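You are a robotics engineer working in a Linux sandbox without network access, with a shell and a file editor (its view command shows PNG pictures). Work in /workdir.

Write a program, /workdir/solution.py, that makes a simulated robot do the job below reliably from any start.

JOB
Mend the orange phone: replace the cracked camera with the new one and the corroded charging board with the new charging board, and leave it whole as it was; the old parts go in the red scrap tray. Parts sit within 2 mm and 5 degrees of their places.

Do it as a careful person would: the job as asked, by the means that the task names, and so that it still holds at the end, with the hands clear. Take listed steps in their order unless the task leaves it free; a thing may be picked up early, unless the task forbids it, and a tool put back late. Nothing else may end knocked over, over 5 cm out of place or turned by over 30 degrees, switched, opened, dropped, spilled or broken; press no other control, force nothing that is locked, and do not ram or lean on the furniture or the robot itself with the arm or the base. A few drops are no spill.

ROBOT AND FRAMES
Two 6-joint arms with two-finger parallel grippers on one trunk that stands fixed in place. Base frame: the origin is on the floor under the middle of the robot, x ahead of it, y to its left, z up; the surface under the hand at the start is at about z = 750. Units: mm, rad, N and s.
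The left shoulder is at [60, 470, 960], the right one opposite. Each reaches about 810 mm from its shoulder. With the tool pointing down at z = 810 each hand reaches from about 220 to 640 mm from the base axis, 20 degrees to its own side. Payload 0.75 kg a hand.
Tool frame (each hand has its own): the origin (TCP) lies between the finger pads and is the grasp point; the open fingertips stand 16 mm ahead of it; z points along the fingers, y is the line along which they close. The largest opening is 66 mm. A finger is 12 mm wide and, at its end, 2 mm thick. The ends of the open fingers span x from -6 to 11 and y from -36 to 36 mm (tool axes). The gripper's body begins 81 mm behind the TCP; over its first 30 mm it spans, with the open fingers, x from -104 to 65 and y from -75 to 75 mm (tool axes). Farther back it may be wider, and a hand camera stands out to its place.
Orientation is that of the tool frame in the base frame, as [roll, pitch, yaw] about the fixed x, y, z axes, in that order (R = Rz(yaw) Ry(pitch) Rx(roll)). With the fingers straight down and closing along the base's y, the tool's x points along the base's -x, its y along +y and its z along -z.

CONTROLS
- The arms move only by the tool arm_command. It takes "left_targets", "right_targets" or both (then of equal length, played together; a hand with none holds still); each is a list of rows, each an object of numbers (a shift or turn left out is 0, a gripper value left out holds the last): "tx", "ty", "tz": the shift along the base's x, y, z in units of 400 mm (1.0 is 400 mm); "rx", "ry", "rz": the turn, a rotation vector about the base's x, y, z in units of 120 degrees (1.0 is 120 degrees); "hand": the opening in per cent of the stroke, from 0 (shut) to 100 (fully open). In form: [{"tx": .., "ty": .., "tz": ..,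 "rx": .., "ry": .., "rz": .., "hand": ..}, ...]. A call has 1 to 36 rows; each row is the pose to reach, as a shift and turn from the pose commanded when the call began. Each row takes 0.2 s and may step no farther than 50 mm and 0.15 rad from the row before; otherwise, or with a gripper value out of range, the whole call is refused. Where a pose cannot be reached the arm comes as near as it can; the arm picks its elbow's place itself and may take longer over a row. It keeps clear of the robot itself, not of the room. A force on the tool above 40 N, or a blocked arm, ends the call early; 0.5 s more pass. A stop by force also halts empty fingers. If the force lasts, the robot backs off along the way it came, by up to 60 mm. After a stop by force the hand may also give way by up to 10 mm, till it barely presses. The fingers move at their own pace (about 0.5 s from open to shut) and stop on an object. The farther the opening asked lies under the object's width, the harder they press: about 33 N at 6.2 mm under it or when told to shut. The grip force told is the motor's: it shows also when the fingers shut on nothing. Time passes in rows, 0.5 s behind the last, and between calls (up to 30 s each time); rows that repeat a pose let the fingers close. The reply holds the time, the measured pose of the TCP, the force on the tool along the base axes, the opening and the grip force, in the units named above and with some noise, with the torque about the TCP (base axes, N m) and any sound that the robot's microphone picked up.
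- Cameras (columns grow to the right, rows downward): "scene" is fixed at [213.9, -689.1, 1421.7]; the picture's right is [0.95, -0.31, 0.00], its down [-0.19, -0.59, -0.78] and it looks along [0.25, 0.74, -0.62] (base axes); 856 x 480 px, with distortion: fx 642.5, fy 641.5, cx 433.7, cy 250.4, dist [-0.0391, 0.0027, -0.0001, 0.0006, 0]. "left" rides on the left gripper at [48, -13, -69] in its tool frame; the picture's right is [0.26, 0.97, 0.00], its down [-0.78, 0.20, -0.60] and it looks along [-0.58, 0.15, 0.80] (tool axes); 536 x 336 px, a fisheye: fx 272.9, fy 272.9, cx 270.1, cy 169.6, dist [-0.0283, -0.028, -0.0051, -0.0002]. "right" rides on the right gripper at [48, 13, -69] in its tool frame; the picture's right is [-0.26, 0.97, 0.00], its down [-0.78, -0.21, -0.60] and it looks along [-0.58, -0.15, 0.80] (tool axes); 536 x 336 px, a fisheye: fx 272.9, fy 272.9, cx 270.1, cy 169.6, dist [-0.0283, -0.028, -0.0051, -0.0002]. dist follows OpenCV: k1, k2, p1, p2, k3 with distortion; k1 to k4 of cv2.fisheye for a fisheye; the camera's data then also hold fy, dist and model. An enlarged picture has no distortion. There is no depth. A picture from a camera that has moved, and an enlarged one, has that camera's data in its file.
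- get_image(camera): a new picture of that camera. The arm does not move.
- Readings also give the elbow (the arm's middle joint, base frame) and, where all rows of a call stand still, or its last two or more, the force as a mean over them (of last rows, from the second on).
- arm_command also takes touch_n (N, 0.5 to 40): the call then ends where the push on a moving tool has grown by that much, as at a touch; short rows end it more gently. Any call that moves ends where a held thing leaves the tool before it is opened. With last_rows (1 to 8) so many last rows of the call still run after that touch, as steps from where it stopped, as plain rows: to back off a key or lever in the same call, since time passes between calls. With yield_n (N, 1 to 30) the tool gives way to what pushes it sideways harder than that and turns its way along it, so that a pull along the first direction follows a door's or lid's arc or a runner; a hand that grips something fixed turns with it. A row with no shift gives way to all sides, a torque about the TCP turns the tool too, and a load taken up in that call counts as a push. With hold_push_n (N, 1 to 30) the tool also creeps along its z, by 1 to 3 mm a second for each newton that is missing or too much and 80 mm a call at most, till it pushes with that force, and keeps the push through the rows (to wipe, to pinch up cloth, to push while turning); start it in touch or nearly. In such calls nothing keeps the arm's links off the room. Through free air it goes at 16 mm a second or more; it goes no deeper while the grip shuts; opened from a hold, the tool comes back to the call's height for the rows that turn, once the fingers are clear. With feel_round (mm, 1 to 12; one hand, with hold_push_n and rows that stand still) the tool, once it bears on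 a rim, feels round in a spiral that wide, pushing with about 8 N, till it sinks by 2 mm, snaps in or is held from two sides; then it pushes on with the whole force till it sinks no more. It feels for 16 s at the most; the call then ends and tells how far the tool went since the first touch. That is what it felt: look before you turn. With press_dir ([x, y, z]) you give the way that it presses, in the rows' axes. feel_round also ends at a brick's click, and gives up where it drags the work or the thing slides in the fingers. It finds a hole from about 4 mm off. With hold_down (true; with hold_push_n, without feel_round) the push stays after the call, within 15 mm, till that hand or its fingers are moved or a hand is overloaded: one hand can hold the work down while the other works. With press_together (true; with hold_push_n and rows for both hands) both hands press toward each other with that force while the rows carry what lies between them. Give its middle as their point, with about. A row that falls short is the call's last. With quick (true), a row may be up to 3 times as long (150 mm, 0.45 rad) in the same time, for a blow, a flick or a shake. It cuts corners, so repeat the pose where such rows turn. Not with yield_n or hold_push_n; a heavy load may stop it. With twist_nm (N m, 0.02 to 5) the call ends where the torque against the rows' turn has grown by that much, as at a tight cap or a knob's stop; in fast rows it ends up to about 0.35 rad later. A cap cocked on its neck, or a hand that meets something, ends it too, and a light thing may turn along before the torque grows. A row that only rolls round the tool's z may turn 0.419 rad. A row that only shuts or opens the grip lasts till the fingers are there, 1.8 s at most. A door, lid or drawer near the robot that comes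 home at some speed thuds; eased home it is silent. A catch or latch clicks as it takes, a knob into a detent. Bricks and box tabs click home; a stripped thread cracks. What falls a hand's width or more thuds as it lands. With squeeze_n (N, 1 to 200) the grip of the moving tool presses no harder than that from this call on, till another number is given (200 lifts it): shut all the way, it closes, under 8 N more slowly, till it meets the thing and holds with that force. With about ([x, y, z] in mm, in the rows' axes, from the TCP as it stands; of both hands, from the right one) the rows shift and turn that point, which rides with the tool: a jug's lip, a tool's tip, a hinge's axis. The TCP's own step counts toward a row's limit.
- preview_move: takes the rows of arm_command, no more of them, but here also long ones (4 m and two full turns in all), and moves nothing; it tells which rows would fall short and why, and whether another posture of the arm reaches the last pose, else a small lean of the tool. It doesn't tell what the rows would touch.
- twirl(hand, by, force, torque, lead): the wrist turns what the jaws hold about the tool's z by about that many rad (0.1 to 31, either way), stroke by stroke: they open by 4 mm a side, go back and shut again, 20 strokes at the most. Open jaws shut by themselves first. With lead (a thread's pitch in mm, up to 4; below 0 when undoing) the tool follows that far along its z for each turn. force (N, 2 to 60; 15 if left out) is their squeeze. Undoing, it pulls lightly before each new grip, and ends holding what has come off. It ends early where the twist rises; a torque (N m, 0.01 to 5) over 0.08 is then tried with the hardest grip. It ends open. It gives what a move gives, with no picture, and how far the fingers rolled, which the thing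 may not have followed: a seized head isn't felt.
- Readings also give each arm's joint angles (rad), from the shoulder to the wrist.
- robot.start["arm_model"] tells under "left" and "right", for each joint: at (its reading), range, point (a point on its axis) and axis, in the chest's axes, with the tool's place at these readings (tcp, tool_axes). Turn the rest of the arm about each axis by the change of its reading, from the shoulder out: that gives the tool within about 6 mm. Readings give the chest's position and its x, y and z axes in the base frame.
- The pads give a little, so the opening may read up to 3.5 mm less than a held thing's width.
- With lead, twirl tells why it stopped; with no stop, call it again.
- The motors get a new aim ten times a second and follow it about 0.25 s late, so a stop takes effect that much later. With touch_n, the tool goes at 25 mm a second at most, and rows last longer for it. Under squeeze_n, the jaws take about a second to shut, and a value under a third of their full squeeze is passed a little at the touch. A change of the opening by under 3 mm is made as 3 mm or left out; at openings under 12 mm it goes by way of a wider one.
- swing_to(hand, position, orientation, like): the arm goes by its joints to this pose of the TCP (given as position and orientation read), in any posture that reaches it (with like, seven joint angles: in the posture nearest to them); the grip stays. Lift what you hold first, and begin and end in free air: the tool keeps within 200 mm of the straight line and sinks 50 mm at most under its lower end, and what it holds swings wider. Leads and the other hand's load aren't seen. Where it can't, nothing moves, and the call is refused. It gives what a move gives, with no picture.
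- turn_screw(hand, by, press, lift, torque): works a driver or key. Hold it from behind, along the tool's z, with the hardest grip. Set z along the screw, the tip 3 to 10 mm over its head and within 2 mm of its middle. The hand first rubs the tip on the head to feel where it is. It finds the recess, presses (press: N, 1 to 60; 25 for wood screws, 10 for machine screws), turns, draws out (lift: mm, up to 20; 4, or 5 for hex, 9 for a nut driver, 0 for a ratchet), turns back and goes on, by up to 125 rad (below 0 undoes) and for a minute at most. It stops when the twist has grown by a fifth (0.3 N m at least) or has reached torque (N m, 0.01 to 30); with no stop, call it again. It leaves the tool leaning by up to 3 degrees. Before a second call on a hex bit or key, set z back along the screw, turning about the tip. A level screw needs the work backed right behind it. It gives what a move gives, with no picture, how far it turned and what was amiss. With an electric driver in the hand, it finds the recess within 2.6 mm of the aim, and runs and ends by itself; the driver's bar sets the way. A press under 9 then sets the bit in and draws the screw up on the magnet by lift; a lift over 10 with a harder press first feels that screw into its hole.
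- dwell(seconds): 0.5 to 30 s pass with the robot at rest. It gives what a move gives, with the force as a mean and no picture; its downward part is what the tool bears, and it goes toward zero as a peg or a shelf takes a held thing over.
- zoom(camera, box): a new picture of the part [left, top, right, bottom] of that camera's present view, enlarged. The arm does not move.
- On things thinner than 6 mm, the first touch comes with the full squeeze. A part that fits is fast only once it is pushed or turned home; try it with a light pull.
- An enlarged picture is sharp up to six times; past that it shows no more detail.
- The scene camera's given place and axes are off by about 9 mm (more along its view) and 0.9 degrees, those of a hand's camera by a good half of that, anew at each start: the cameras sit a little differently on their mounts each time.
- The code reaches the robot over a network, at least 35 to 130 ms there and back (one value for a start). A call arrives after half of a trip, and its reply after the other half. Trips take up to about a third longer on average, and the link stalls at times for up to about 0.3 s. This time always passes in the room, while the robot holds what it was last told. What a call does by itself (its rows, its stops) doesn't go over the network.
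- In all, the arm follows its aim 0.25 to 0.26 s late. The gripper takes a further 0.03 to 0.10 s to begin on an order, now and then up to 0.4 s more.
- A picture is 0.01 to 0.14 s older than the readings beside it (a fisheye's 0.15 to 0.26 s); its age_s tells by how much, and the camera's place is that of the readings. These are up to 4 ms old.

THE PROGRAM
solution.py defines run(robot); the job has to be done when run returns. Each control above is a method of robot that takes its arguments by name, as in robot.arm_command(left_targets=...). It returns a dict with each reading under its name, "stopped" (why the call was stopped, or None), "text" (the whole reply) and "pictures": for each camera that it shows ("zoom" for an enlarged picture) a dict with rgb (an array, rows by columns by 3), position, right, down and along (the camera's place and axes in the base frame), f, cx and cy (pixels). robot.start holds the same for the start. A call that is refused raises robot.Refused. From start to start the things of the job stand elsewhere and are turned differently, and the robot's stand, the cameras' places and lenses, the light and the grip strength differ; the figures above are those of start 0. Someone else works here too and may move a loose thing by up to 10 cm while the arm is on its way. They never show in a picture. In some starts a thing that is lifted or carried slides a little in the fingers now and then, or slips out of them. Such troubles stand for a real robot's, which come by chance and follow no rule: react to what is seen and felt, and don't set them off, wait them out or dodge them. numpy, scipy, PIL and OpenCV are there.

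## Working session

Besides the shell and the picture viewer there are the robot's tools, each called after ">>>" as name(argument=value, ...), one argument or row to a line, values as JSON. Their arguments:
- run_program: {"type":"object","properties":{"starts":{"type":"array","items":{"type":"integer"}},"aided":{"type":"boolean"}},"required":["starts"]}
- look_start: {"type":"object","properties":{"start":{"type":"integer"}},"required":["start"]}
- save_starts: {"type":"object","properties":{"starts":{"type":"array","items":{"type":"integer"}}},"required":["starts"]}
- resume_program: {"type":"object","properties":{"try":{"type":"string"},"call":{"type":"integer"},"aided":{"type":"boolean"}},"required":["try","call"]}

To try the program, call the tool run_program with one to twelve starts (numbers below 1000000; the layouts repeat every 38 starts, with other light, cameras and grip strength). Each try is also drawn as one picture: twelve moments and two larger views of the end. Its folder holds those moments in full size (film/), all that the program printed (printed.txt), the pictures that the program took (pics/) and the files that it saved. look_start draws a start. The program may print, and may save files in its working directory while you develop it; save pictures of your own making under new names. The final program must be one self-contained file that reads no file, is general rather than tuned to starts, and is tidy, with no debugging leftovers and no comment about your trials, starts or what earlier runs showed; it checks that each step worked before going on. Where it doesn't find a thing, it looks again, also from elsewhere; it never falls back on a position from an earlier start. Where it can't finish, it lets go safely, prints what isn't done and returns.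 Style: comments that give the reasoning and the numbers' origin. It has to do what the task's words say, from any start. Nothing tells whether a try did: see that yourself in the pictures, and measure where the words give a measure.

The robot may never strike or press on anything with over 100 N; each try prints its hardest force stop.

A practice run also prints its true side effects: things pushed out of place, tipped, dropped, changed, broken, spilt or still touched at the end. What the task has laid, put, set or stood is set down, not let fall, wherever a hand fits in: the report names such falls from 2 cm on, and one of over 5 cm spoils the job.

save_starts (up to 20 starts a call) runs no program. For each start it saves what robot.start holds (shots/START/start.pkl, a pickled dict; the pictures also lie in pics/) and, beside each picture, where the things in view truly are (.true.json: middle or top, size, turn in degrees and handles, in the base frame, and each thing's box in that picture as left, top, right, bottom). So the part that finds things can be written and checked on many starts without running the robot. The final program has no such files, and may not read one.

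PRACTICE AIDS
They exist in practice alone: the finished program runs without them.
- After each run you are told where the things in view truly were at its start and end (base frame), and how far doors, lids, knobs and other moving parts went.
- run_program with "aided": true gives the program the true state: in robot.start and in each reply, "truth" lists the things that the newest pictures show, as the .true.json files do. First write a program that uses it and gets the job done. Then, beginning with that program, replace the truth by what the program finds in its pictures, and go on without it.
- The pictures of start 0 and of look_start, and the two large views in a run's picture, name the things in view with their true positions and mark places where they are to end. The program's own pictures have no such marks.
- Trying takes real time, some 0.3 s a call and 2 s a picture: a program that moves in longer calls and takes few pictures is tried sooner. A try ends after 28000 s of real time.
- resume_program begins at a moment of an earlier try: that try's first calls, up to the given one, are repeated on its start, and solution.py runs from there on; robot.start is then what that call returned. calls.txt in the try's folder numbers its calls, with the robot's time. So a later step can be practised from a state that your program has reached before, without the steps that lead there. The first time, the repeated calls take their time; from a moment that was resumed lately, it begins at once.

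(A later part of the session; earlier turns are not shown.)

>>> run_program(
  starts=[234,235,236,237,238,239,240,241,242,243],
  aided=true,
)

```text
start 234: the program ran to its end; ended at 966 s after 610 calls; force stops 0; side effects: none; picture: runs/044_start234/film.png
truly, at the start (base frame, mm): phone chassis middle [450.0, -194.0, 782.0], turned -90.0 degrees; new camera middle [401.0, -49.0, 764.0], turned -90.0 degrees; new charging board middle [339.0, -49.0, 763.0], turned -90.0 degrees; phone back middle [450.0, -194.0, 786.0], turned -90.0 degrees; red scrap tray top [549.0, -90.0, 754.0], turned -129.0 degrees; cleaning caddy middle [450.0, 147.0, 761.0], turned -90.0 degrees; scrap tray middle [549.0, -90.0, 760.0], turned -129.0 degrees; battery cell middle [325.0, -455.0, 763.0], turned -90.0 degrees; battery cell middle [325.0, -489.0, 763.0], turned -90.0 degrees; contact plate middle [440.0, -500.0, 762.0], turned -90.0 degrees; battery cell middle [325.0, -523.0, 763.0], turned -90.0 degrees; battery cell middle [325.0, -557.0, 763.0], turned -90.0 degrees; cell spacer middle [545.0, -500.0, 760.0], turned -90.0 degrees; battery cell middle [325.0, -591.0, 763.0], turned -90.0 degrees; battery cell middle [325.0, -625.0, 763.0], turned -90.0 degrees; power bank foot middle [465.0, -665.0, 762.0], turned -90.0 degrees
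truly, at the end (base frame, mm): phone chassis middle [450.0, -194.0, 782.0], turned -90.0 degrees; new camera middle [501.0, -177.0, 786.0], turned -90.0 degrees; new charging board middle [428.0, -194.0, 785.0], turned -90.0 degrees; phone back middle [450.0, -194.0, 786.0], turned -90.0 degrees; cracked camera middle [529.0, -105.0, 757.0], turned -75.0 degrees; corroded charging board middle [554.0, -74.0, 756.0], turned -105.0 degrees; red scrap tray top [549.0, -90.0, 754.0], turned -129.0 degrees; battery cell middle [325.0, -455.0, 763.0], turned -90.0 degrees; battery cell middle [325.0, -489.0, 763.0], turned -90.0 degrees; polishing cloth middle [437.0, 439.0, 769.0], its own corners [[398.0, 439.0, 751.0], [456.0, 363.0, 751.0], [380.0, 464.0, 776.0], [455.0, 559.0, 751.0]], 23% lying open; battery cell middle [325.0, -523.0, 763.0], turned -90.0 degrees; cleaning caddy middle [450.0, 147.0, 761.0], turned -90.0 degrees; contact plate middle [440.0, -500.0, 762.0], turned -90.0 degrees; battery cell middle [325.0, -557.0, 763.0], turned -90.0 degrees; battery cell middle [325.0, -591.0, 763.0], turned -90.0 degrees; cell spacer middle [545.0, -500.0, 760.0], turned -90.0 degrees
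Trying again: stopped in row 12 (right hand): the held thing left the tool; the commanded pose is now the measured one
Trying again: dropped on purpose
Trying again: dropped on purpose
Trying again: dropped on purpose
Trying again: dropped on purpose
The phone is mended.

start 235: the program ran to its end; ended at 671 s after 309 calls; force stops 0; side effects: none; picture: runs/044_start235/film.png
truly, at the start (base frame, mm): phone chassis middle [450.0, -94.0, 782.0], turned -90.0 degrees; new camera middle [401.0, 51.0, 764.0], turned -90.0 degrees; new charging board middle [339.0, 51.0, 763.0], turned -90.0 degrees; phone back middle [450.0, -94.0, 786.0], turned -90.0 degrees; cracked camera middle [501.0, -77.0, 786.0], turned -90.0 degrees; red scrap tray top [490.0, 45.0, 754.0], turned 161.0 degrees; scrap tray middle [490.0, 45.0, 760.0], turned 161.0 degrees; cleaning caddy middle [450.0, 247.0, 761.0], turned -90.0 degrees; battery cell middle [325.0, -355.0, 763.0], turned -90.0 degrees; battery cell middle [325.0, -389.0, 763.0], turned -90.0 degrees; battery cell middle [325.0, -423.0, 763.0], turned -90.0 degrees
truly, at the end (base frame, mm): phone chassis middle [450.0, -94.0, 782.0], turned -90.0 degrees; new camera middle [401.0, 51.0, 764.0], turned -90.0 degrees; new charging board middle [339.0, 51.0, 763.0], turned -90.0 degrees; mainboard cover middle [480.0, -260.0, 753.0], turned 0.0 degrees; speaker housing middle [329.0, -139.0, 753.0], turned -60.0 degrees; slim battery middle [329.0, -214.0, 752.0], turned -90.0 degrees; phone back middle [450.0, -199.0, 753.0], turned -90.0 degrees; cracked camera middle [485.0, -34.0, 756.0], turned -74.0 degrees; corroded charging board middle [428.0, -94.0, 785.0], turned -90.0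 degrees; red scrap tray top [490.0, 45.0, 754.0], turned 161.0 degrees; battery cell middle [325.0, -355.0, 763.0], turned -90.0 degrees; battery cell middle [325.0, -389.0, 763.0], turned -90.0 degrees; battery cell middle [325.0, -423.0, 763.0], turned -90.0 degrees; battery cell middle [325.0, -457.0, 763.0], turned -90.0 degrees; contact plate middle [440.0, -400.0, 762.0], turned -90.0 degrees; cleaning caddy middle [450.0, 247.0, 761.0], turned -90.0 degrees
Trying again: dropped on purpose
Stopped: there is no way to take the cracked camera and put it in the scrap tray. Not done: cracked camera in the scrap tray; new camera in the phone; corroded charging board in the scrap tray; new charging board in the phone; mainboard cover in the phone; speaker housing in the phone; battery in the phone; phone back in the phone.

start 236: the program ran to its end; ended at 998 s after 629 calls; force stops 0; side effects: none; picture: runs/044_start236/film.png
truly, at the start (base frame, mm): phone chassis middle [450.0, -94.0, 782.0], turned -90.0 degrees; new camera middle [401.0, 51.0, 764.0], turned -90.0 degrees; new charging board middle [339.0, 51.0, 763.0], turned -90.0 degrees; phone back middle [450.0, -94.0, 786.0], turned -90.0 degrees; cracked camera middle [501.0, -77.0, 786.0], turned -90.0 degrees; red scrap tray top [520.0, 51.0, 754.0], turned -90.0 degrees; scrap tray middle [520.0, 51.0, 760.0], turned -90.0 degrees; cleaning caddy middle [450.0, 247.0, 761.0], turned -90.0 degrees; battery cell middle [325.0, -355.0, 763.0], turned -90.0 degrees; battery cell middle [325.0, -389.0, 763.0], turned -90.0 degrees; battery cell middle [325.0, -423.0, 763.0], turned -90.0 degrees; contact plate middle [440.0, -400.0, 762.0], turned -90.0 degrees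; battery cell middle [325.0, -457.0, 763.0], turned -90.0 degrees; leaflet middle [740.0, -10.0, 883.0], turned -91.0 degrees; battery cell middle [325.0, -491.0, 763.0], turned -90.0 degrees
truly, at the end (base frame, mm): phone chassis middle [450.0, -94.0, 782.0], turned -90.0 degrees; new camera middle [501.0, -77.0, 786.0], turned -91.0 degrees; new charging board middle [428.0, -94.0, 785.0], turned -90.0 degrees; phone back middle [450.0, -94.0, 786.0], turned -90.0 degrees; cracked camera middle [485.0, 26.0, 757.0], turned -30.0 degrees; corroded charging board middle [516.0, 52.0, 756.0], turned -120.0 degrees; red scrap tray top [520.0, 51.0, 754.0], turned -90.0 degrees; battery cell middle [325.0, -355.0, 763.0], turned -90.0 degrees; battery cell middle [325.0, -389.0, 763.0], turned -90.0 degrees; battery cell middle [325.0, -423.0, 763.0], turned -90.0 degrees; battery cell middle [325.0, -457.0, 763.0], turned -90.0 degrees; contact plate middle [440.0, -400.0, 762.0], turned -90.0 degrees; cleaning caddy middle [450.0, 247.0, 761.0], turned -90.0 degrees; battery cell middle [325.0, -491.0, 763.0], turned -90.0 degrees; battery cell middle [325.0, -525.0, 763.0], turned -90.0 degrees; cell spacer middle [545.0, -400.0, 760.0], turned -90.0 degrees
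Trying again: stopped in row 27 (right hand): the held thing left the tool; the commanded pose is now the measured one
Trying again: dropped on purpose
Trying again: stopped in row 12 (right hand): the held thing left the tool; the commanded pose is now the measured one
Trying again: dropped on purpose
The phone is mended.

start 237: the program ran to its end; ended at 1919 s after 1201 calls; force stops 0; side effects: ph back is still touched; picture: runs/044_start237/film.png
truly, at the start (base frame, mm): phone chassis middle [450.0, -94.0, 782.0], turned -90.0 degrees; new camera middle [401.0, 51.0, 764.0], turned -90.0 degrees; new charging board middle [339.0, 51.0, 763.0], turned -90.0 degrees; phone back middle [450.0, -94.0, 786.0], turned -90.0 degrees; red scrap tray top [520.0, 51.0, 754.0], turned -90.0 degrees; scrap tray middle [520.0, 51.0, 760.0], turned -90.0 degrees; cleaning caddy middle [450.0, 247.0, 761.0], turned -90.0 degrees; battery cell middle [325.0, -355.0, 763.0], turned -90.0 degrees; battery cell middle [325.0, -389.0, 763.0], turned -90.0 degrees; battery cell middle [325.0, -423.0, 763.0], turned -90.0 degrees; contact plate middle [440.0, -400.0, 762.0], turned -90.0 degrees; battery cell middle [325.0, -457.0, 763.0], turned -90.0 degrees; battery cell middle [325.0, -491.0, 763.0], turned -90.0 degrees
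truly, at the end (base frame, mm): phone chassis middle [450.0, -94.0, 782.0], turned -90.0 degrees; new camera middle [501.0, -77.0, 786.0], turned -89.0 degrees; new charging board middle [428.0, -95.0, 785.0], turned -91.0 degrees; mainboard cover middle [496.0, -94.0, 786.0], turned -90.0 degrees; speaker housing middle [399.0, -94.0, 786.0], turned -90.0 degrees; slim battery middle [445.0, -94.0, 786.0], turned -90.0 degrees; phone back middle [451.0, -200.0, 756.0], turned -90.0 degrees; corroded charging board middle [517.0, 46.0, 756.0], turned -135.0 degrees; red scrap tray top [520.0, 51.0, 754.0], turned -90.0 degrees; contact plate middle [440.0, -400.0, 762.0], turned -90.0 degrees; battery cell middle [325.0, -355.0, 763.0], turned -90.0 degrees; cell spacer middle [545.0, -400.0, 760.0], turned -90.0 degrees; battery cell middle [325.0, -389.0, 763.0], turned -90.0 degrees; battery cell middle [325.0, -423.0, 763.0], turned -90.0 degrees; scrap tray middle [520.0, 51.0, 760.0], turned -90.0 degrees; battery cell middle [325.0, -457.0, 763.0], turned -90.0 degrees
Trying again: dropped on purpose
Trying again: dropped on purpose
Trying again: dropped on purpose
Trying again: stopped in row 15 (left hand): the held thing left the tool; the commanded pose is now the measured one
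Trying again: stopped in row 15 (right hand): the held thing left the tool; the commanded pose is now the measured one
Trying again: dropped on purpose
Trying again: dropped on purpose
Trying again: the fingers have missed the phone back
Trying again: the phone back is not where it was
Trying again: the phone back does not click in
Trying again: the phone back does not click in
EXC KeyError('limit')

start 238: the program ran to its end; ended at 1163 s after 710 calls; force stops 0; side effects: none; picture: runs/044_start238/film.png
truly, at the start (base frame, mm): phone chassis middle [450.0, -94.0, 782.0], turned -90.0 degrees; new camera middle [401.0, 51.0, 764.0], turned -90.0 degrees; new charging board middle [339.0, 51.0, 763.0], turned -90.0 degrees; phone back middle [450.0, -94.0, 786.0], turned -90.0 degrees; red scrap tray top [520.0, 51.0, 754.0], turned -90.0 degrees; battery cell middle [325.0, -355.0, 763.0], turned -90.0 degrees; battery cell middle [325.0, -389.0, 763.0], turned -90.0 degrees; cleaning caddy middle [450.0, 247.0, 761.0], turned -90.0 degrees; contact plate middle [440.0, -400.0, 762.0], turned -90.0 degrees; battery cell middle [325.0, -423.0, 763.0], turned -90.0 degrees; scrap tray middle [520.0, 51.0, 760.0], turned -90.0 degrees; battery cell middle [325.0, -457.0, 763.0], turned -90.0 degrees; battery cell middle [325.0, -491.0, 763.0], turned -90.0 degrees; cell spacer middle [545.0, -400.0, 760.0], turned -90.0 degrees; battery cell middle [325.0, -525.0, 763.0], turned -90.0 degrees; power bank foot middle [465.0, -565.0, 762.0], turned -90.0 degrees
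truly, at the end (base frame, mm): phone chassis middle [450.0, -94.0, 782.0], turned -90.0 degrees; new camera middle [501.0, -77.0, 786.0], turned -91.0 degrees; new charging board middle [428.0, -94.0, 785.0], turned -90.0 degrees; phone back middle [450.0, -94.0, 786.0], turned -90.0 degrees; cracked camera middle [485.0, 27.0, 757.0], turned -30.0 degrees; corroded charging board middle [516.0, 51.0, 756.0], turned -120.0 degrees; red scrap tray top [520.0, 51.0, 754.0], turned -90.0 degrees; battery cell middle [325.0, -355.0, 763.0], turned -90.0 degrees; battery cell middle [325.0, -389.0, 763.0], turned -90.0 degrees; battery cell middle [325.0, -423.0, 763.0], turned -90.0 degrees; battery cell middle [325.0, -457.0, 763.0], turned -90.0 degrees; contact plate middle [440.0, -400.0, 762.0], turned -90.0 degrees; cleaning caddy middle [450.0, 247.0, 761.0], turned -90.0 degrees; battery cell middle [325.0, -491.0, 763.0], turned -90.0 degrees; battery cell middle [325.0, -525.0, 763.0], turned -90.0 degrees; cell spacer middle [545.0, -400.0, 760.0], turned -90.0 degrees
Trying again: dropped on purpose
Trying again: dropped on purpose
Trying again: dropped on purpose
Trying again: dropped on purpose
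Trying again: dropped on purpose
The phone is mended.

start 239: the program ran to its end; ended at 1014 s after 634 calls; force stops 0; side effects: none; picture: runs/044_start239/film.png
truly, at the start (base frame, mm): phone chassis middle [450.0, -144.0, 782.0], turned -90.0 degrees; new camera middle [401.0, 1.0, 764.0], turned -90.0 degrees; new charging board middle [338.0, 0.0, 763.0], turned -87.0 degrees; phone back middle [450.0, -144.0, 786.0], turned -90.0 degrees; red scrap tray top [520.0, 1.0, 754.0], turned -90.0 degrees; cleaning caddy middle [450.0, 197.0, 761.0], turned -90.0 degrees; battery cell middle [325.0, -405.0, 763.0], turned -90.0 degrees; scrap tray middle [520.0, 1.0, 760.0], turned -90.0 degrees; battery cell middle [325.0, -439.0, 763.0], turned -90.0 degrees; contact plate middle [440.0, -450.0, 762.0], turned -90.0 degrees; battery cell middle [325.0, -473.0, 763.0], turned -90.0 degrees; cell spacer middle [545.0, -450.0, 760.0], turned -90.0 degrees; battery cell middle [325.0, -507.0, 763.0], turned -90.0 degrees; battery cell middle [325.0, -541.0, 763.0], turned -90.0 degrees; battery cell middle [325.0, -575.0, 763.0], turned -90.0 degrees; leaflet middle [760.0, -120.0, 883.0], turned -90.0 degrees
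truly, at the end (base frame, mm): phone chassis middle [450.0, -144.0, 782.0], turned -90.0 degrees; new camera middle [501.0, -127.0, 786.0], turned -90.0 degrees; new charging board middle [428.0, -144.0, 785.0], turned -90.0 degrees; phone back middle [450.0, -144.0, 786.0], turned -90.0 degrees; cracked camera middle [485.0, -19.0, 757.0], turned -60.0 degrees; corroded charging board middle [536.0, 7.0, 756.0], turned -45.0 degrees; red scrap tray top [520.0, 1.0, 754.0], turned -90.0 degrees; battery cell middle [325.0, -405.0, 763.0], turned -90.0 degrees; battery cell middle [325.0, -439.0, 763.0], turned -90.0 degrees; battery cell middle [325.0, -473.0, 763.0], turned -90.0 degrees; cleaning caddy middle [450.0, 197.0, 761.0], turned -90.0 degrees; contact plate middle [440.0, -450.0, 762.0], turned -90.0 degrees; battery cell middle [325.0, -507.0, 763.0], turned -90.0 degrees; polishing cloth middle [437.0, 489.0, 769.0], its own corners [[398.0, 489.0, 751.0], [456.0, 413.0, 751.0], [380.0, 514.0, 776.0], [455.0, 609.0, 751.0]], 23% lying open; battery cell middle [325.0, -541.0, 763.0], turned -90.0 degrees; battery cell middle [325.0, -575.0, 763.0], turned -90.0 degrees
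Trying again: dropped on purpose
Trying again: dropped on purpose
Trying again: dropped on purpose
Trying again: dropped on purpose
Trying again: dropped on purpose
The phone is mended.

start 240: the program ran to its end; ended at 1210 s after 710 calls; force stops 0; side effects: none; picture: runs/044_start240/film.png
truly, at the start (base frame, mm): phone chassis middle [500.0, -144.0, 782.0], turned -90.0 degrees; new camera middle [451.0, 1.0, 764.0], turned -90.0 degrees; new charging board middle [389.0, 1.0, 763.0], turned -90.0 degrees; phone back middle [500.0, -144.0, 786.0], turned -90.0 degrees; red scrap tray top [570.0, 1.0, 754.0], turned -90.0 degrees; battery cell middle [375.0, -405.0, 763.0], turned -90.0 degrees; battery cell middle [375.0, -439.0, 763.0], turned -90.0 degrees; cleaning caddy middle [500.0, 197.0, 761.0], turned -90.0 degrees; battery cell middle [375.0, -473.0, 763.0], turned -90.0 degrees; scrap tray middle [570.0, 1.0, 760.0], turned -90.0 degrees; contact plate middle [490.0, -450.0, 762.0], turned -90.0 degrees; battery cell middle [375.0, -507.0, 763.0], turned -90.0 degrees; battery cell middle [375.0, -541.0, 763.0], turned -90.0 degrees; cell spacer middle [595.0, -450.0, 760.0], turned -90.0 degrees; battery cell middle [375.0, -575.0, 763.0], turned -90.0 degrees
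truly, at the end (base frame, mm): phone chassis middle [500.0, -144.0, 782.0], turned -90.0 degrees; new camera middle [551.0, -127.0, 786.0], turned -90.0 degrees; new charging board middle [478.0, -144.0, 785.0], turned -90.0 degrees; phone back middle [500.0, -144.0, 786.0], turned -90.0 degrees; cracked camera middle [539.0, -14.0, 757.0], turned -45.0 degrees; corroded charging board middle [565.0, -3.0, 756.0], turned -135.0 degrees; red scrap tray top [570.0, 1.0, 754.0], turned -90.0 degrees; battery cell middle [375.0, -405.0, 763.0], turned -90.0 degrees; battery cell middle [375.0, -439.0, 763.0], turned -90.0 degrees; battery cell middle [375.0, -473.0, 763.0], turned -90.0 degrees; battery cell middle [375.0, -507.0, 763.0], turned -90.0 degrees; contact plate middle [490.0, -450.0, 762.0], turned -90.0 degrees; cleaning caddy middle [500.0, 197.0, 761.0], turned -90.0 degrees; battery cell middle [375.0, -541.0, 763.0], turned -90.0 degrees; polishing cloth middle [487.0, 489.0, 769.0], its own corners [[448.0, 489.0, 751.0], [506.0, 413.0, 751.0], [430.0, 514.0, 776.0], [505.0, 609.0, 751.0]], 23% lying open; battery cell middle [375.0, -575.0, 763.0], turned -90.0 degrees
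Trying again: dropped on purpose
Trying again: dropped on purpose
Trying again: dropped on purpose
Trying again: stopped in row 6 (right hand): the held thing left the tool; the commanded pose is now the measured one
Trying again: dropped on purpose
Trying again: the mainboard cover is not where it was
The phone is mended.

start 241: the program ran to its end; ended at 1290 s after 800 calls; force stops 0; side effects: none; picture: runs/044_start241/film.png
truly, at the start (base frame, mm): phone chassis middle [500.0, -144.0, 782.0], turned -90.0 degrees; new camera middle [451.0, 1.0, 764.0], turned -90.0 degrees; new charging board middle [389.0, 1.0, 763.0], turned -90.0 degrees; phone back middle [500.0, -144.0, 786.0], turned -90.0 degrees; red scrap tray top [570.0, 1.0, 754.0], turned -90.0 degrees; battery cell middle [375.0, -405.0, 763.0], turned -90.0 degrees; battery cell middle [375.0, -439.0, 763.0], turned -90.0 degrees; battery cell middle [375.0, -473.0, 763.0], turned -90.0 degrees; contact plate middle [490.0, -450.0, 762.0], turned -90.0 degrees; battery cell middle [375.0, -507.0, 763.0], turned -90.0 degrees; cleaning caddy middle [500.0, 197.0, 761.0], turned -90.0 degrees; scrap tray middle [570.0, 1.0, 760.0], turned -90.0 degrees; battery cell middle [375.0, -541.0, 763.0], turned -90.0 degrees; cell spacer middle [595.0, -450.0, 760.0], turned -90.0 degrees; battery cell middle [375.0, -575.0, 763.0], turned -90.0 degrees
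truly, at the end (base frame, mm): phone chassis middle [500.0, -144.0, 782.0], turned -90.0 degrees; new camera middle [551.0, -127.0, 786.0], turned -90.0 degrees; new charging board middle [478.0, -144.0, 785.0], turned -90.0 degrees; phone back middle [500.0, -144.0, 786.0], turned -90.0 degrees; cracked camera middle [536.0, -19.0, 757.0], turned -150.0 degrees; corroded charging board middle [570.0, -5.0, 756.0], turned -135.0 degrees; red scrap tray top [570.0, 0.0, 754.0], turned -90.0 degrees; battery cell middle [375.0, -405.0, 763.0], turned -90.0 degrees; battery cell middle [375.0, -439.0, 763.0], turned -90.0 degrees; battery cell middle [375.0, -473.0, 763.0], turned -90.0 degrees; battery cell middle [375.0, -507.0, 763.0], turned -90.0 degrees; cleaning caddy middle [500.0, 197.0, 761.0], turned -90.0 degrees; contact plate middle [490.0, -450.0, 762.0], turned -90.0 degrees; battery cell middle [375.0, -541.0, 763.0], turned -90.0 degrees; polishing cloth middle [487.0, 489.0, 769.0], its own corners [[448.0, 489.0, 751.0], [506.0, 413.0, 751.0], [430.0, 514.0, 776.0], [505.0, 609.0, 751.0]], 23% lying open; battery cell middle [375.0, -575.0, 763.0], turned -90.0 degrees
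Trying again: dropped on purpose
Trying again: dropped on purpose
Trying again: stopped in row 30 (right hand): the held thing left the tool; the commanded pose is now the measured one
Trying again: dropped on purpose
Trying again: stopped in row 13 (right hand): the held thing left the tool; the commanded pose is now the measured one
Trying again: the fingers have missed the corroded charging board
Trying again: dropped on purpose
Trying again: dropped on purpose
Trying again: stopped in row 7 (right hand): the held thing left the tool; the commanded pose is now the measured one
The phone is mended.

start 242: the program ran to its end; ended at 1824 s after 933 calls; force stops 0; side effects: none; picture: runs/044_start242/film.png
truly, at the start (base frame, mm): phone chassis middle [450.0, -94.0, 782.0], turned -90.0 degrees; new camera middle [401.0, 51.0, 764.0], turned -90.0 degrees; new charging board middle [339.0, 51.0, 763.0], turned -90.0 degrees; phone back middle [450.0, -94.0, 786.0], turned -90.0 degrees; red scrap tray top [520.0, 51.0, 754.0], turned -90.0 degrees; scrap tray middle [520.0, 51.0, 760.0], turned -90.0 degrees; cleaning caddy middle [450.0, 247.0, 761.0], turned -90.0 degrees; battery cell middle [325.0, -355.0, 763.0], turned -90.0 degrees; battery cell middle [325.0, -389.0, 763.0], turned -90.0 degrees; contact plate middle [440.0, -400.0, 762.0], turned -90.0 degrees; battery cell middle [325.0, -423.0, 763.0], turned -90.0 degrees; battery cell middle [325.0, -457.0, 763.0], turned -90.0 degrees; cell spacer middle [545.0, -400.0, 760.0], turned -90.0 degrees; battery cell middle [325.0, -491.0, 763.0], turned -90.0 degrees; leaflet middle [713.0, -88.0, 883.0], turned -90.0 degrees; battery cell middle [325.0, -525.0,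 763.0], turned -90.0 degrees
truly, at the end (base frame, mm): phone chassis middle [450.0, -94.0, 782.0], turned -90.0 degrees; new camera middle [501.0, -77.0, 786.0], turned -90.0 degrees; new charging board middle [428.0, -94.0, 785.0], turned -90.0 degrees; phone back middle [450.0, -94.0, 786.0], turned -91.0 degrees; cracked camera middle [491.0, 33.0, 757.0], turned -45.0 degrees; corroded charging board middle [531.0, 50.0, 756.0], turned -120.0 degrees; red scrap tray top [520.0, 50.0, 754.0], turned -90.0 degrees; battery cell middle [325.0, -355.0, 763.0], turned -90.0 degrees; battery cell middle [325.0, -389.0, 763.0], turned -90.0 degrees; battery cell middle [325.0, -423.0, 763.0], turned -90.0 degrees; battery cell middle [325.0, -457.0, 763.0], turned -90.0 degrees; contact plate middle [440.0, -400.0, 762.0], turned -90.0 degrees; cleaning caddy middle [450.0, 247.0, 761.0], turned -90.0 degrees; battery cell middle [325.0, -491.0, 763.0], turned -90.0 degrees; battery cell middle [325.0, -525.0, 763.0], turned -90.0 degrees; polishing cloth middle [437.0, 539.0, 769.0], its own corners [[398.0, 539.0, 751.0], [456.0, 463.0, 751.0], [380.0, 564.0, 776.0], [455.0, 659.0, 751.0]], 23% lying open
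Trying again: dropped on purpose
Trying again: the fingers have missed the corroded charging board
Trying again: dropped on purpose
Trying again: stopped in row 23 (right hand): the held thing left the tool; the commanded pose is now the measured one
Trying again: dropped on purpose
The phone is mended.

start 243: the program ran to its end; ended at 896 s after 579 calls; force stops 0; side effects: none; picture: runs/044_start243/film.png
truly, at the start (base frame, mm): phone chassis middle [450.0, -94.0, 782.0], turned -90.0 degrees; new camera middle [401.0, 51.0, 764.0], turned -90.0 degrees; new charging board middle [339.0, 51.0, 763.0], turned -90.0 degrees; phone back middle [450.0, -94.0, 786.0], turned -90.0 degrees; red scrap tray top [520.0, 51.0, 754.0], turned -90.0 degrees; scrap tray middle [520.0, 51.0, 760.0], turned -90.0 degrees; cleaning caddy middle [450.0, 247.0, 761.0], turned -90.0 degrees; battery cell middle [325.0, -355.0, 763.0], turned -90.0 degrees; battery cell middle [325.0, -389.0, 763.0], turned -90.0 degrees; contact plate middle [440.0, -400.0, 762.0], turned -90.0 degrees; battery cell middle [325.0, -423.0, 763.0], turned -90.0 degrees; battery cell middle [325.0, -457.0, 763.0], turned -90.0 degrees; cell spacer middle [545.0, -400.0, 760.0], turned -90.0 degrees; battery cell middle [325.0, -491.0, 763.0], turned -90.0 degrees; battery cell middle [325.0, -525.0, 763.0], turned -90.0 degrees
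truly, at the end (base frame, mm): phone chassis middle [450.0, -94.0, 782.0], turned -90.0 degrees; new camera middle [501.0, -77.0, 786.0], turned -90.0 degrees; new charging board middle [428.0, -94.0, 785.0], turned -90.0 degrees; phone back middle [450.0, -94.0, 786.0], turned -90.0 degrees; cracked camera middle [490.0, 33.0, 757.0], turned -45.0 degrees; corroded charging board middle [529.0, 46.0, 756.0], turned -135.0 degrees; red scrap tray top [520.0, 51.0, 754.0], turned -90.0 degrees; battery cell middle [325.0, -355.0, 763.0], turned -90.0 degrees; battery cell middle [325.0, -389.0, 763.0], turned -90.0 degrees; battery cell middle [325.0, -423.0, 763.0], turned -90.0 degrees; battery cell middle [325.0, -457.0, 763.0], turned -90.0 degrees; contact plate middle [440.0, -400.0, 762.0], turned -90.0 degrees; cleaning caddy middle [450.0, 247.0, 761.0], turned -90.0 degrees; battery cell middle [325.0, -491.0, 763.0], turned -90.0 degrees; battery cell middle [325.0, -525.0, 763.0], turned -90.0 degrees; cell spacer middle [545.0, -400.0, 760.0], turned -90.0 degrees
Trying again: stopped in row 4 (left hand): the held thing left the tool; the commanded pose is now the measured one
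Trying again: dropped on purpose
The phone is mended.
```

```bash
cd /workdir; grep -E "DROP|MISHAP|STOPPED|PLAN|inspected" runs/044_start235/out.txt | cut -c1-160 | tail -12; echo; grep -E "DROP|MISHAP|STOPPED|PLAN|inspected|sunk|bear|heard|securing|gripped|load phone" runs/044_start237/out.txt | awk -F'[][]' '$2>=560' | cut -c1-175 | head -130
```

```text
[220] inspected cracked camera [-36.01   9.43  38.84] yaw -92.6 tilt 8.1 |true [35. 60.  0.] 16 90 0.59
[231] inspected cracked camera [ 50.35 -89.37   4.56] yaw 176.9 tilt 20.8 |true [35. 60.  0.] 16 90 0.41
[239] inspected cracked camera [32.88 58.25  6.  ] yaw 14.8 tilt 89.0 |true [35. 60.  0.] 16 90 0.68
[248] inspected cracked camera [-43.53  16.43  26.92] yaw 176.6 tilt 70.1 |true [35. 60.  0.] 16 90 0.98
[254] inspected cracked camera [-47.56  12.54  36.72] yaw 172.9 tilt 65.0 |true [35. 60.  0.] 16 90 0.61
[265] inspected cracked camera [ 50.6  -89.14   4.34] yaw 103.7 tilt 20.5 |true [35. 60.  0.] 16 90 0.45
[273] inspected cracked camera [ 50.58 -88.14   3.56] yaw 150.7 tilt 14.4 |true [35. 60.  0.] 16 90 0.42
[283] inspected cracked camera [ 31.27 -24.21  34.19] yaw -90.0 tilt 25.3 |true [35. 60.  0.] 16 90 0.41
[289] inspected cracked camera [-40.69  23.75  29.57] yaw 0.7 tilt 5.1 |true [35. 60.  0.] 16 90 0.50
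[300] inspected cracked camera [50.6  16.92 29.68] yaw -179.4 tilt 2.3 off [-0.4  -0.08 -3.02] |true [35. 60.  0.] 16 90 0.76
[307] inspected cracked camera [61.27 11.77 38.47] yaw -96.6 tilt 19.2 off [10.27 -5.23  5.77] |true [35. 60.  0.] 16 90 0.35
[307] STOPPED there is no way to take the cracked camera and put it in the scrap tray

[566] inspected speaker housing [-62.08 -46.84  18.72] yaw -10.0 tilt 37.1 |true [-63. -48.   0.] -4 37 0.84
[566] PLAN in the phone right grip [-50.7   0. ] -90 lean 18 speaker housing [-50.65   0.    33.1 ] yaw -0.0 tilt 0.0 off [0. 0. 0.]  13.4
[577] gripped 25.1 [-1.   -0.19 -0.58]
[593] sunk speaker housing [-50.37   0.02  34.14] yaw -0.1 tilt 0.2 off [0.28 0.02 1.04] |true [-52.   0.  38.] 0 0 0.00
[594] bear 5 [ 0.13  0.04 -0.13] [ 3.3  4.4 10.2]
[595] bear 9 [ 0.29 -0.15 -0.17] [ 0.  -1.7 15. ]
[596] bear 14 [ 0.46 -0.24 -0.29] [ 1.3 -1.7 19.2]
[597] bear 20 [ 0.65 -0.5  -1.46] [-0.4 -4.8 23.6]
[620] sunk speaker housing [-50.53  -0.01  34.44] yaw -0.2 tilt 0.3 off [ 0.12 -0.01  1.34] |true [-51.   0.  39.] 0 1 1.00
[621]    TEXT ['heard: snap']
[621] bear 5 [-0.28 -0.55 -1.32] [6.6 8.4 9.7]
[625] PLAN in the phone right grip [-5.  0.] 0 lean 0 battery [-5.   0.  33.5] yaw -0.0 tilt 0.0 off [0. 0. 0.]  0.2
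[638] gripped 52.9 [-0.52 -0.37  0.19]
[666] sunk battery [-4.24 -0.49 34.27] yaw 0.1 tilt 0.1 off [ 0.76 -0.49  0.77] |true [-5. -1. 41.] 0 0 0.00
[667] bear 5 [ 0.11 -0.   -0.09] [1.4 1.1 7.1]
[668]    TEXT ['heard: snap']
[668] bear 9 [-0.18  0.2  -0.99] [-6.2 -5.7 11.2]
[672] PLAN in the phone right grip [0. 0.] 0 lean 0 phone back [-0.  -0.  33.1] yaw -0.0 tilt 0.0 off [-0. -0.  0.]  0.2
[682] gripped 62.8 [-0.3   0.02  0.  ]
[684] load phone back [  -0.78 -106.95   -0.47] yaw 0.4 tilt 0.3 |true [  -1. -107.    0.] 0 0 0.98 [-0.05 -0.1   0.11  0.11 -0.1   0.19]
[688] load phone back [  -1.94 -108.05   11.42] yaw 0.4 tilt 0.1 |true [  -2. -108.   12.] 0 1 0.98 [ 0.03 -0.01 -0.02  0.12  0.02 -0.01]
[689] DROP phone back [ -0.51 -48.51  46.2 ] yaw -0
[691] MISHAP dropped on purpose
[701] inspected phone back [  1.4  -56.19  19.21] yaw 4.0 tilt 37.7 |true [  1. -58.   0.] 4 38 0.97
[701] PLAN in the phone right grip [0. 0.] 0 lean 0 phone back [-0.  -0.  33.1] yaw -0.0 tilt 0.0 off [-0. -0.  0.]  12.9
[712] gripped 56.1 [ 1.43 -1.02  0.3 ]
[712] MISHAP the fingers have missed the phone back
[721] inspected phone back [  2.76 -53.27  19.26] yaw 3.7 tilt 37.7 |true [  3. -55.   0.] 4 38 0.96
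[721] PLAN in the phone right grip [0. 0.] 0 lean 0 phone back [-0.  -0.  33.1] yaw -0.0 tilt 0.0 off [-0. -0.  0.]  13.8
[758] MISHAP the phone back is not where it was
[767] inspected phone back [  6.65 -29.91  37.02] yaw -172.1 tilt 29.7 |true [   8. -102.    0.] 186 180 0.42
[776] inspected phone back [  10.37 -101.51   -2.73] yaw 6.2 tilt 1.8 |true [   8. -102.    0.] 186 180 0.75
[782] inspected phone back [  10.39 -101.24   -3.57] yaw 6.3 tilt 0.4 |true [   8. -102.    0.] 186 180 0.78
[791] inspected phone back [   9.02 -101.33   -2.91] yaw -173.9 tilt 0.7 |true [   8. -102.    0.] 186 180 0.80
[797] inspected phone back [   9.11 -101.38   -3.02] yaw 6.2 tilt 0.5 |true [   8. -102.    0.] 186 180 0.79
[806] inspected phone back [   9.08 -101.43   -3.16] yaw -173.7 tilt 0.6 |true [   8. -102.    0.] 186 180 0.77
[812] inspected phone back [   9.06 -101.42   -3.14] yaw 6.3 tilt 0.6 |true [   8. -102.    0.] 186 180 0.78
[821] inspected phone back [   8.99 -101.79   -2.64] yaw -173.7 tilt 0.8 |true [   8. -102.    0.] 186 180 0.75
[821] PLAN down on the way right grip [0. 0.] 180 lean 0 phone back [-134.81 -120.21   -0.  ] yaw 90.0 tilt 0.0  17.7
[834] gripped 62.8 [-0.91 -0.31  0.42]
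[836] load phone back [   8.63 -101.94   -0.82] yaw -173.8 tilt 0.4 |true [   8. -102.    0.] 186 180 0.73 [ 0.15  0.28  0.65 -0.33  0.05  0.09]
[840] load phone back [   8.21 -103.62   11.22] yaw -173.8 tilt 0.7 |true [   7. -104.   12.] 186 179 0.73 [-0.01  0.03 -0.03 -0.12 -0.02  0.01]
[843] load phone back [-133.7  -119.09   24.18] yaw 89.8 tilt 0.3 |true [-134. -118.   25.] 90 180 0.65 [-0.04  0.01  0.1  -0.04 -0.15 -0.02]
[849] PLAN in the phone right grip [0. 0.] 0 lean 0 phone back [-0.  -0.  33.1] yaw -0.0 tilt 0.0 off [-0. -0.  0.]  1.0
[860] gripped 62.8 [-0.44 -0.39 -0.22]
[862] load phone back [-136.4  -118.45   -0.07] yaw 89.9 tilt 0.1 |true [-137. -119.    0.] 90 180 0.77 [-0.16 -0.07  0.08  0.04 -0.17 -0.23]
[866] load phone back [-136.7  -119.18   12.87] yaw 90.0 tilt 0.1 |true [-137. -119.   13.] 90 180 0.75 [-0.02  0.02 -0.06 -0.11  0.05  0.01]
[870] load phone back [ 0.51  0.37 45.4 ] yaw -0.2 tilt 0.2 off [ 0.51  0.37 12.3 ] |true [ 0.  0. 45.] 0 180 0.80 [ 0.01  0.05  0.15  0.06 -0.12 -0.  ]
[873] load phone back [-0.29  0.92 40.53] yaw -0.0 tilt 0.1 off [-0.29  0.92  7.43] |true [-1.  1. 40.] 0 180 0.81 [-0.    0.    0.   -0.02 -0.   -0.  ]
[885] sunk phone back [ 1.    1.7  38.61] yaw 0.1 tilt 0.5 off [1.   1.7  5.51] |true [-1.  1. 40.] 0 180 0.00
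[886] bear 5 [-0.12 -0.1   0.07] [-5.  -4.8  4.8]
[887] bear 9 [-0.11 -0.22 -0.02] [-5.9 -5.4 11.2]
[890] load phone back [ 0.77  1.26 38.8 ] yaw 0.1 tilt 0.2 off [0.77 1.26 5.7 ] |true [ 0.  1. 38.] 0 180 0.82 [ 0.06 -0.04  0.28 -0.12  0.53  0.04]
[893] load phone back [ 0.43  0.33 43.94] yaw 0.1 tilt 0.5 off [ 0.43  0.33 10.84] |true [ 0.  0. 43.] 0 180 0.81 [-0.08  0.04 -0.17  0.08 -0.19 -0.02]
[896] load phone back [ 0.14 -0.   41.12] yaw 0.1 tilt 0.3 off [ 0.14 -0.    8.02] |true [ 0.  0. 41.] 0 180 0.81 [ 0.    0.   -0.   -0.02 -0.   -0.  ]
[908] sunk phone back [ 2.13  1.41 38.45] yaw 0.0 tilt 0.8 off [2.13 1.41 5.35] |true [ 0.  0. 41.] 0 180 1.00
[909] bear 5 [-0.   0.   0.1] [-5.5 -4.1  7.3]
[910] bear 9 [ 0.09 -0.08  0.1 ] [-6.1 -7.3 12.5]
[913] load phone back [ 1.92  1.05 38.62] yaw -0.1 tilt 0.1 off [1.92 1.05 5.52] |true [ 2.  1. 38.] 0 180 0.81 [-0.01 -0.    0.08 -0.1   0.57  0.01]
[916] load phone back [ 0.29 -0.07 43.87] yaw -0.1 tilt 0.1 off [ 0.29 -0.07 10.77] |true [ 0.  0. 44.] 0 180 0.81 [-0.    0.01 -0.02  0.01 -0.01  0.  ]
[919] load phone back [ 0.98  0.5  39.72] yaw -0.1 tilt 0.1 off [0.98 0.5  6.62] |true [ 1.  1. 40.] 0 180 0.81 [-0.    0.    0.   -0.03 -0.01  0.  ]
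[931] sunk phone back [ 2.54  1.01 38.62] yaw -0.1 tilt 0.5 off [2.54 1.01 5.52] |true [ 1.  1. 40.] 0 180 2.00
[932] bear 5 [-0.1 -0.1 -0. ] [-6.2 -3.6  7.3]
[933] bear 9 [-0.   -0.12 -0.02] [ 1.2  0.8 12.9]
[936] load phone back [ 2.21  0.71 38.61] yaw -0.1 tilt 0.1 off [2.21 0.71 5.51] |true [ 2.  1. 38.] 0 180 0.81 [-0.02 -0.    0.05 -0.04  0.45 -0.  ]
[939] load phone back [ 0.78  0.12 43.59] yaw -0.0 tilt 0.0 off [ 0.78  0.12 10.49] |true [ 1.  0. 44.] 0 180 0.81 [ 0.   -0.    0.    0.03  0.    0.  ]
[943] load phone back [-0.51  0.12 39.36] yaw -0.1 tilt 0.3 off [-0.51  0.12  6.26] |true [-1.  0. 39.] 0 180 0.81 [ 0.    0.01  0.   -0.05 -0.02  0.  ]
[955] sunk phone back [ 1.37  1.3  38.71] yaw 0.0 tilt 0.7 off [1.37 1.3  5.61] |true [-1.  0. 39.] 0 180 3.00
[956] bear 5 [-0.1 -0.  -0. ] [-5.  -3.4  7.1]
[957] bear 9 [-0.1  -0.12 -0.22] [-4.3 -5.6 10.6]
[960] load phone back [ 0.9   0.94 38.72] yaw 0.1 tilt 0.3 off [0.9  0.94 5.62] |true [ 1.  1. 38.] 0 180 0.81 [-0.02 -0.03  0.22 -0.28  0.52 -0.01]
[963] load phone back [ 0.06 -0.27 42.7 ] yaw 0.1 tilt 0.2 off [ 0.06 -0.27  9.6 ] |true [ 0.  0. 42.] 0 180 0.81 [-0.    0.01 -0.02 -0.01 -0.01 -0.  ]
[967] load phone back [ 0.84  0.92 38.95] yaw 0.1 tilt 0.1 off [0.84 0.92 5.85] |true [ 1.  1. 39.] 0 180 0.81 [-0.    0.01  0.   -0.04 -0.02  0.01]
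[979] sunk phone back [ 2.21  1.76 38.59] yaw 0.2 tilt 0.6 off [2.21 1.76 5.49] |true [ 1.  1. 39.] 0 180 4.00
[980] bear 5 [ 0.  -0.1 -0. ] [-4.5 -4.5  6.1]
[981] bear 9 [ 0.  -0.2 -0. ] [-0.3  0.4 11.9]
[984] load phone back [ 2.12  1.79 39.03] yaw 0.2 tilt 0.4 off [2.12 1.79 5.93] |true [ 2.  2. 38.] 0 180 0.79 [ 0.12 -0.07  0.41 -0.24  0.82  0.06]
[987] load phone back [ 0.79  0.34 43.54] yaw 0.1 tilt 0.5 off [ 0.79  0.34 10.44] |true [ 1.  0. 43.] 0 180 0.80 [-0.13  0.06 -0.34  0.15 -0.35 -0.05]
[994] load phone back [-0.37 -0.6  39.32] yaw 0.0 tilt 0.2 off [-0.37 -0.6   6.22] |true [-1. -1. 39.] 0 180 0.81 [-0.    0.01  0.   -0.02 -0.   -0.01]
[1006] sunk phone back [ 1.3   0.26 38.7 ] yaw 0.1 tilt 0.3 off [1.3  0.26 5.6 ] |true [-1. -1. 39.] 0 180 5.00
[1007] bear 5 [-0.  -0.1 -0. ] [4.  4.5 7.9]
[1008] bear 9 [-0.  -0.1  0.1] [-0.4 -0.2 12.6]
[1011] load phone back [ 1.15  0.37 38.53] yaw 0.1 tilt 0.2 off [1.15 0.37 5.43] |true [ 1.  0. 38.] 0 180 0.81 [-0.01 -0.    0.07 -0.06  0.22  0.01]
[1012] MISHAP the phone back does not click in
[1017] load phone back [-1.02 -0.91 50.08] yaw 0.2 tilt 0.3 |true [-1. -1. 50.] 0 180 0.81 [-0.   -0.   -0.01 -0.02  0.01  0.01]
[1020] load phone back [ -59.29 -103.88   23.85] yaw 0.1 tilt 0.1 |true [ -60. -104.   24.] 0 180 0.81 [-0.01 -0.    0.08  0.04  0.06  0.01]
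[1026] PLAN in the phone right grip [0. 0.] 0 lean 0 phone back [-0.  -0.  33.1] yaw -0.0 tilt 0.0 off [-0. -0.  0.]  1.7
[1036] gripped 62.8 [-0.37 -0.89 -0.35]
[1038] load phone back [ -60.21 -106.62   -0.23] yaw -0.0 tilt 0.5 |true [ -61. -107.    0.] 0 180 0.82 [ 0.28 -0.09 -0.28 -0.16  0.4   0.04]
[1042] load phone back [ -60.6  -106.85   11.81] yaw 0.0 tilt 0.7 |true [ -61. -107.   12.] 0 180 0.82 [-0.01  0.01  0.03 -0.11  0.04  0.01]
[1046] load phone back [-0.92 -0.29 42.14] yaw 0.0 tilt 0.3 off [-0.92 -0.29  9.04] |true [-1.  0. 42.] 0 180 0.80 [-0.07  0.01  0.04 -0.05  0.02  0.01]
[1052] load phone back [-0.58 -0.08 39.23] yaw -0.0 tilt 0.2 off [-0.58 -0.08  6.13] |true [-1.  0. 39.] 0 180 0.80 [ 0.    0.01  0.01 -0.    0.11  0.01]
[1064] sunk phone back [ 1.06  0.82 38.02] yaw 0.0 tilt 0.2 off [1.06 0.82 4.92] |true [-1.  0. 39.] 0 180 0.00
[1065] bear 5 [-0.02 -0.01 -0.04] [-9.3 -7.3  6.8]
[1066] bear 9 [-0.   -0.02 -0.02] [ 0.4  1.4 14.3]
[1069] load phone back [ 1.54  1.41 38.9 ] yaw 0.1 tilt 0.4 off [1.54 1.41 5.8 ] |true [ 1.  2. 38.] 0 180 0.79 [0.08 0.02 0.73 0.04 0.6  0.02]
[1072] load phone back [-0.59  0.45 42.87] yaw -0.0 tilt 0.3 off [-0.59  0.45  9.77] |true [-1.  1. 43.] 0 180 0.80 [-0.11  0.06 -0.26  0.13 -0.23 -0.05]
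[1077] load phone back [ 0.7   0.29 40.13] yaw -0.0 tilt 0.2 off [0.7  0.29 7.03] |true [ 0.  0. 40.] 0 180 0.80 [-0.   -0.    0.    0.01  0.01 -0.  ]
[1089] sunk phone back [ 2.47  1.68 38.61] yaw 0.1 tilt 0.8 off [2.47 1.68 5.51] |true [ 0.  0. 40.] 0 180 1.00
[1090] bear 5 [ 0. -0. -0.] [0.7 1.2 8.9]
[1091] bear 9 [ 0.  -0.1 -0.1] [ 4.4  5.5 15.1]
[1094] load phone back [ 2.03  1.45 39.06] yaw 0.1 tilt 0.2 off [2.03 1.45 5.96] |true [ 2.  2. 39.] 0 180 0.81 [-0.03 -0.02  0.16 -0.17  0.64 -0.02]
[1097] load phone back [ 0.83  1.48 42.73] yaw 0.0 tilt 0.3 off [0.83 1.48 9.63] |true [ 1.  2. 42.] 0 180 0.81 [-0.    0.01 -0.02 -0.01 -0.01  0.  ]
[1103] load phone back [ 0.69 -0.59 38.56] yaw -0.0 tilt 0.0 off [ 0.69 -0.59  5.46] |true [ 0. -1. 38.] 0 180 0.81 [ 0.01  0.    0.01  0.01 -0.2  -0.  ]
[1115] sunk phone back [ 2.98  1.19 38.42] yaw -0.0 tilt 0.8 off [2.98 1.19 5.32] |true [ 0. -1. 38.] 0 180 2.00
[1116] bear 5 [-0.1 -0.1 -0. ] [-6.3 -7.3  5.3]
[1117] bear 9 [-0.  -0.1 -0. ] [ 4.2  3.5 14.8]
[1120] load phone back [ 2.78  0.89 38.66] yaw 0.0 tilt 0.3 off [2.78 0.89 5.56] |true [ 3.  1. 38.] 0 180 0.81 [-0.03 -0.    0.15 -0.09  0.68 -0.02]
[1123] load phone back [ 1.3   1.24 42.94] yaw 0.0 tilt 0.2 off [1.3  1.24 9.84] |true [ 1.  1. 43.] 0 180 0.81 [-0.    0.   -0.01 -0.01 -0.01  0.  ]
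[1127] load phone back [-0.49  0.29 38.75] yaw -0.1 tilt 0.1 off [-0.49  0.29  5.65] |true [-1.  0. 39.] 0 180 0.81 [ 0.   -0.   -0.    0.01 -0.   -0.  ]
[1139] sunk phone back [ 1.02  1.17 38.45] yaw -0.0 tilt 0.7 off [1.02 1.17 5.35] |true [-1.  0. 39.] 0 180 3.00
[1140] bear 5 [-0.  0. -0.] [-3.8 -3.3  7.2]
[1141] bear 9 [ 0.02 -0.11  0.02] [ 4.2  5.4 15. ]
[1144] load phone back [ 0.89  1.04 38.68] yaw -0.1 tilt 0.2 off [0.89 1.04 5.58] |true [ 1.  1. 38.] 0 180 0.81 [-0.02  0.    0.1  -0.08  0.65 -0.  ]
[1147] load phone back [ 0.7   0.18 42.48] yaw -0.0 tilt 0.1 off [0.7  0.18 9.38] |true [ 0.  0. 43.] 0 180 0.81 [-0.    0.   -0.01  0.02  0.01  0.  ]
[1150] load phone back [-0.17  1.08 39.21] yaw 0.1 tilt 0.1 off [-0.17  1.08  6.11] |true [ 0.  1. 39.] 0 180 0.81 [-0.   -0.   -0.01 -0.01 -0.01 -0.  ]
[1162] sunk phone back [ 1.71  2.77 38.51] yaw -0.0 tilt 0.8 off [1.71 2.77 5.41] |true [ 0.  1. 39.] 0 180 4.00
[1163] bear 5 [-0.1 -0.1 -0. ] [ 2.3  2.3 10. ]
[1164] bear 9 [-0.1  -0.21  0.09] [-5.3 -4.6 12.1]
[1167] load phone back [ 1.63  2.72 38.69] yaw 0.0 tilt 0.1 off [1.63 2.72 5.59] |true [ 1.  3. 38.] 0 180 0.74 [ 0.01 -0.02  0.24 -0.12  0.84  0.01]
[1170] load phone back [ 0.25 -0.5  43.19] yaw -0.2 tilt 0.2 off [ 0.25 -0.5  10.09] |true [ 0.  0. 43.] 0 180 0.80 [-0.04  0.02 -0.11  0.11 -0.09 -0.01]
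[1174] load phone back [-0.32 -1.22 38.72] yaw -0.0 tilt 0.3 off [-0.32 -1.22  5.62] |true [-1. -1. 39.] 0 180 0.80 [ 0.   -0.    0.   -0.02  0.   -0.  ]
[1186] sunk phone back [ 1.26  0.03 38.46] yaw -0.0 tilt 0.3 off [1.26 0.03 5.36] |true [-1. -1. 39.] 0 180 5.00
[1187] bear 5 [0. 0. 0.] [2.2 1.4 8.8]
[1188] bear 9 [ 0.01 -0.1   0.01] [-4.2 -4.8 12.8]
[1191] load phone back [ 1.06  0.25 38.5 ] yaw -0.1 tilt 0.1 off [1.06 0.25 5.4 ] |true [ 1.  0. 38.] 0 180 0.81 [-0.01  0.    0.07 -0.01  0.23  0.  ]
[1192] MISHAP the phone back does not click in
[1197] load phone back [-1.16  1.01 47.66] yaw -0.0 tilt 0.3 off [-1.16  1.01 14.56] |true [-1.  1. 48.] 0 180 0.80 [-0.   -0.02 -0.01 -0.05  0.01  0.  ]
[1200] load phone back [  -0.25 -104.23   23.13] yaw 0.1 tilt 0.3 |true [   0. -104.   23.] 0 180 0.82 [-0.01  0.01  0.06  0.08  0.04  0.01]
```

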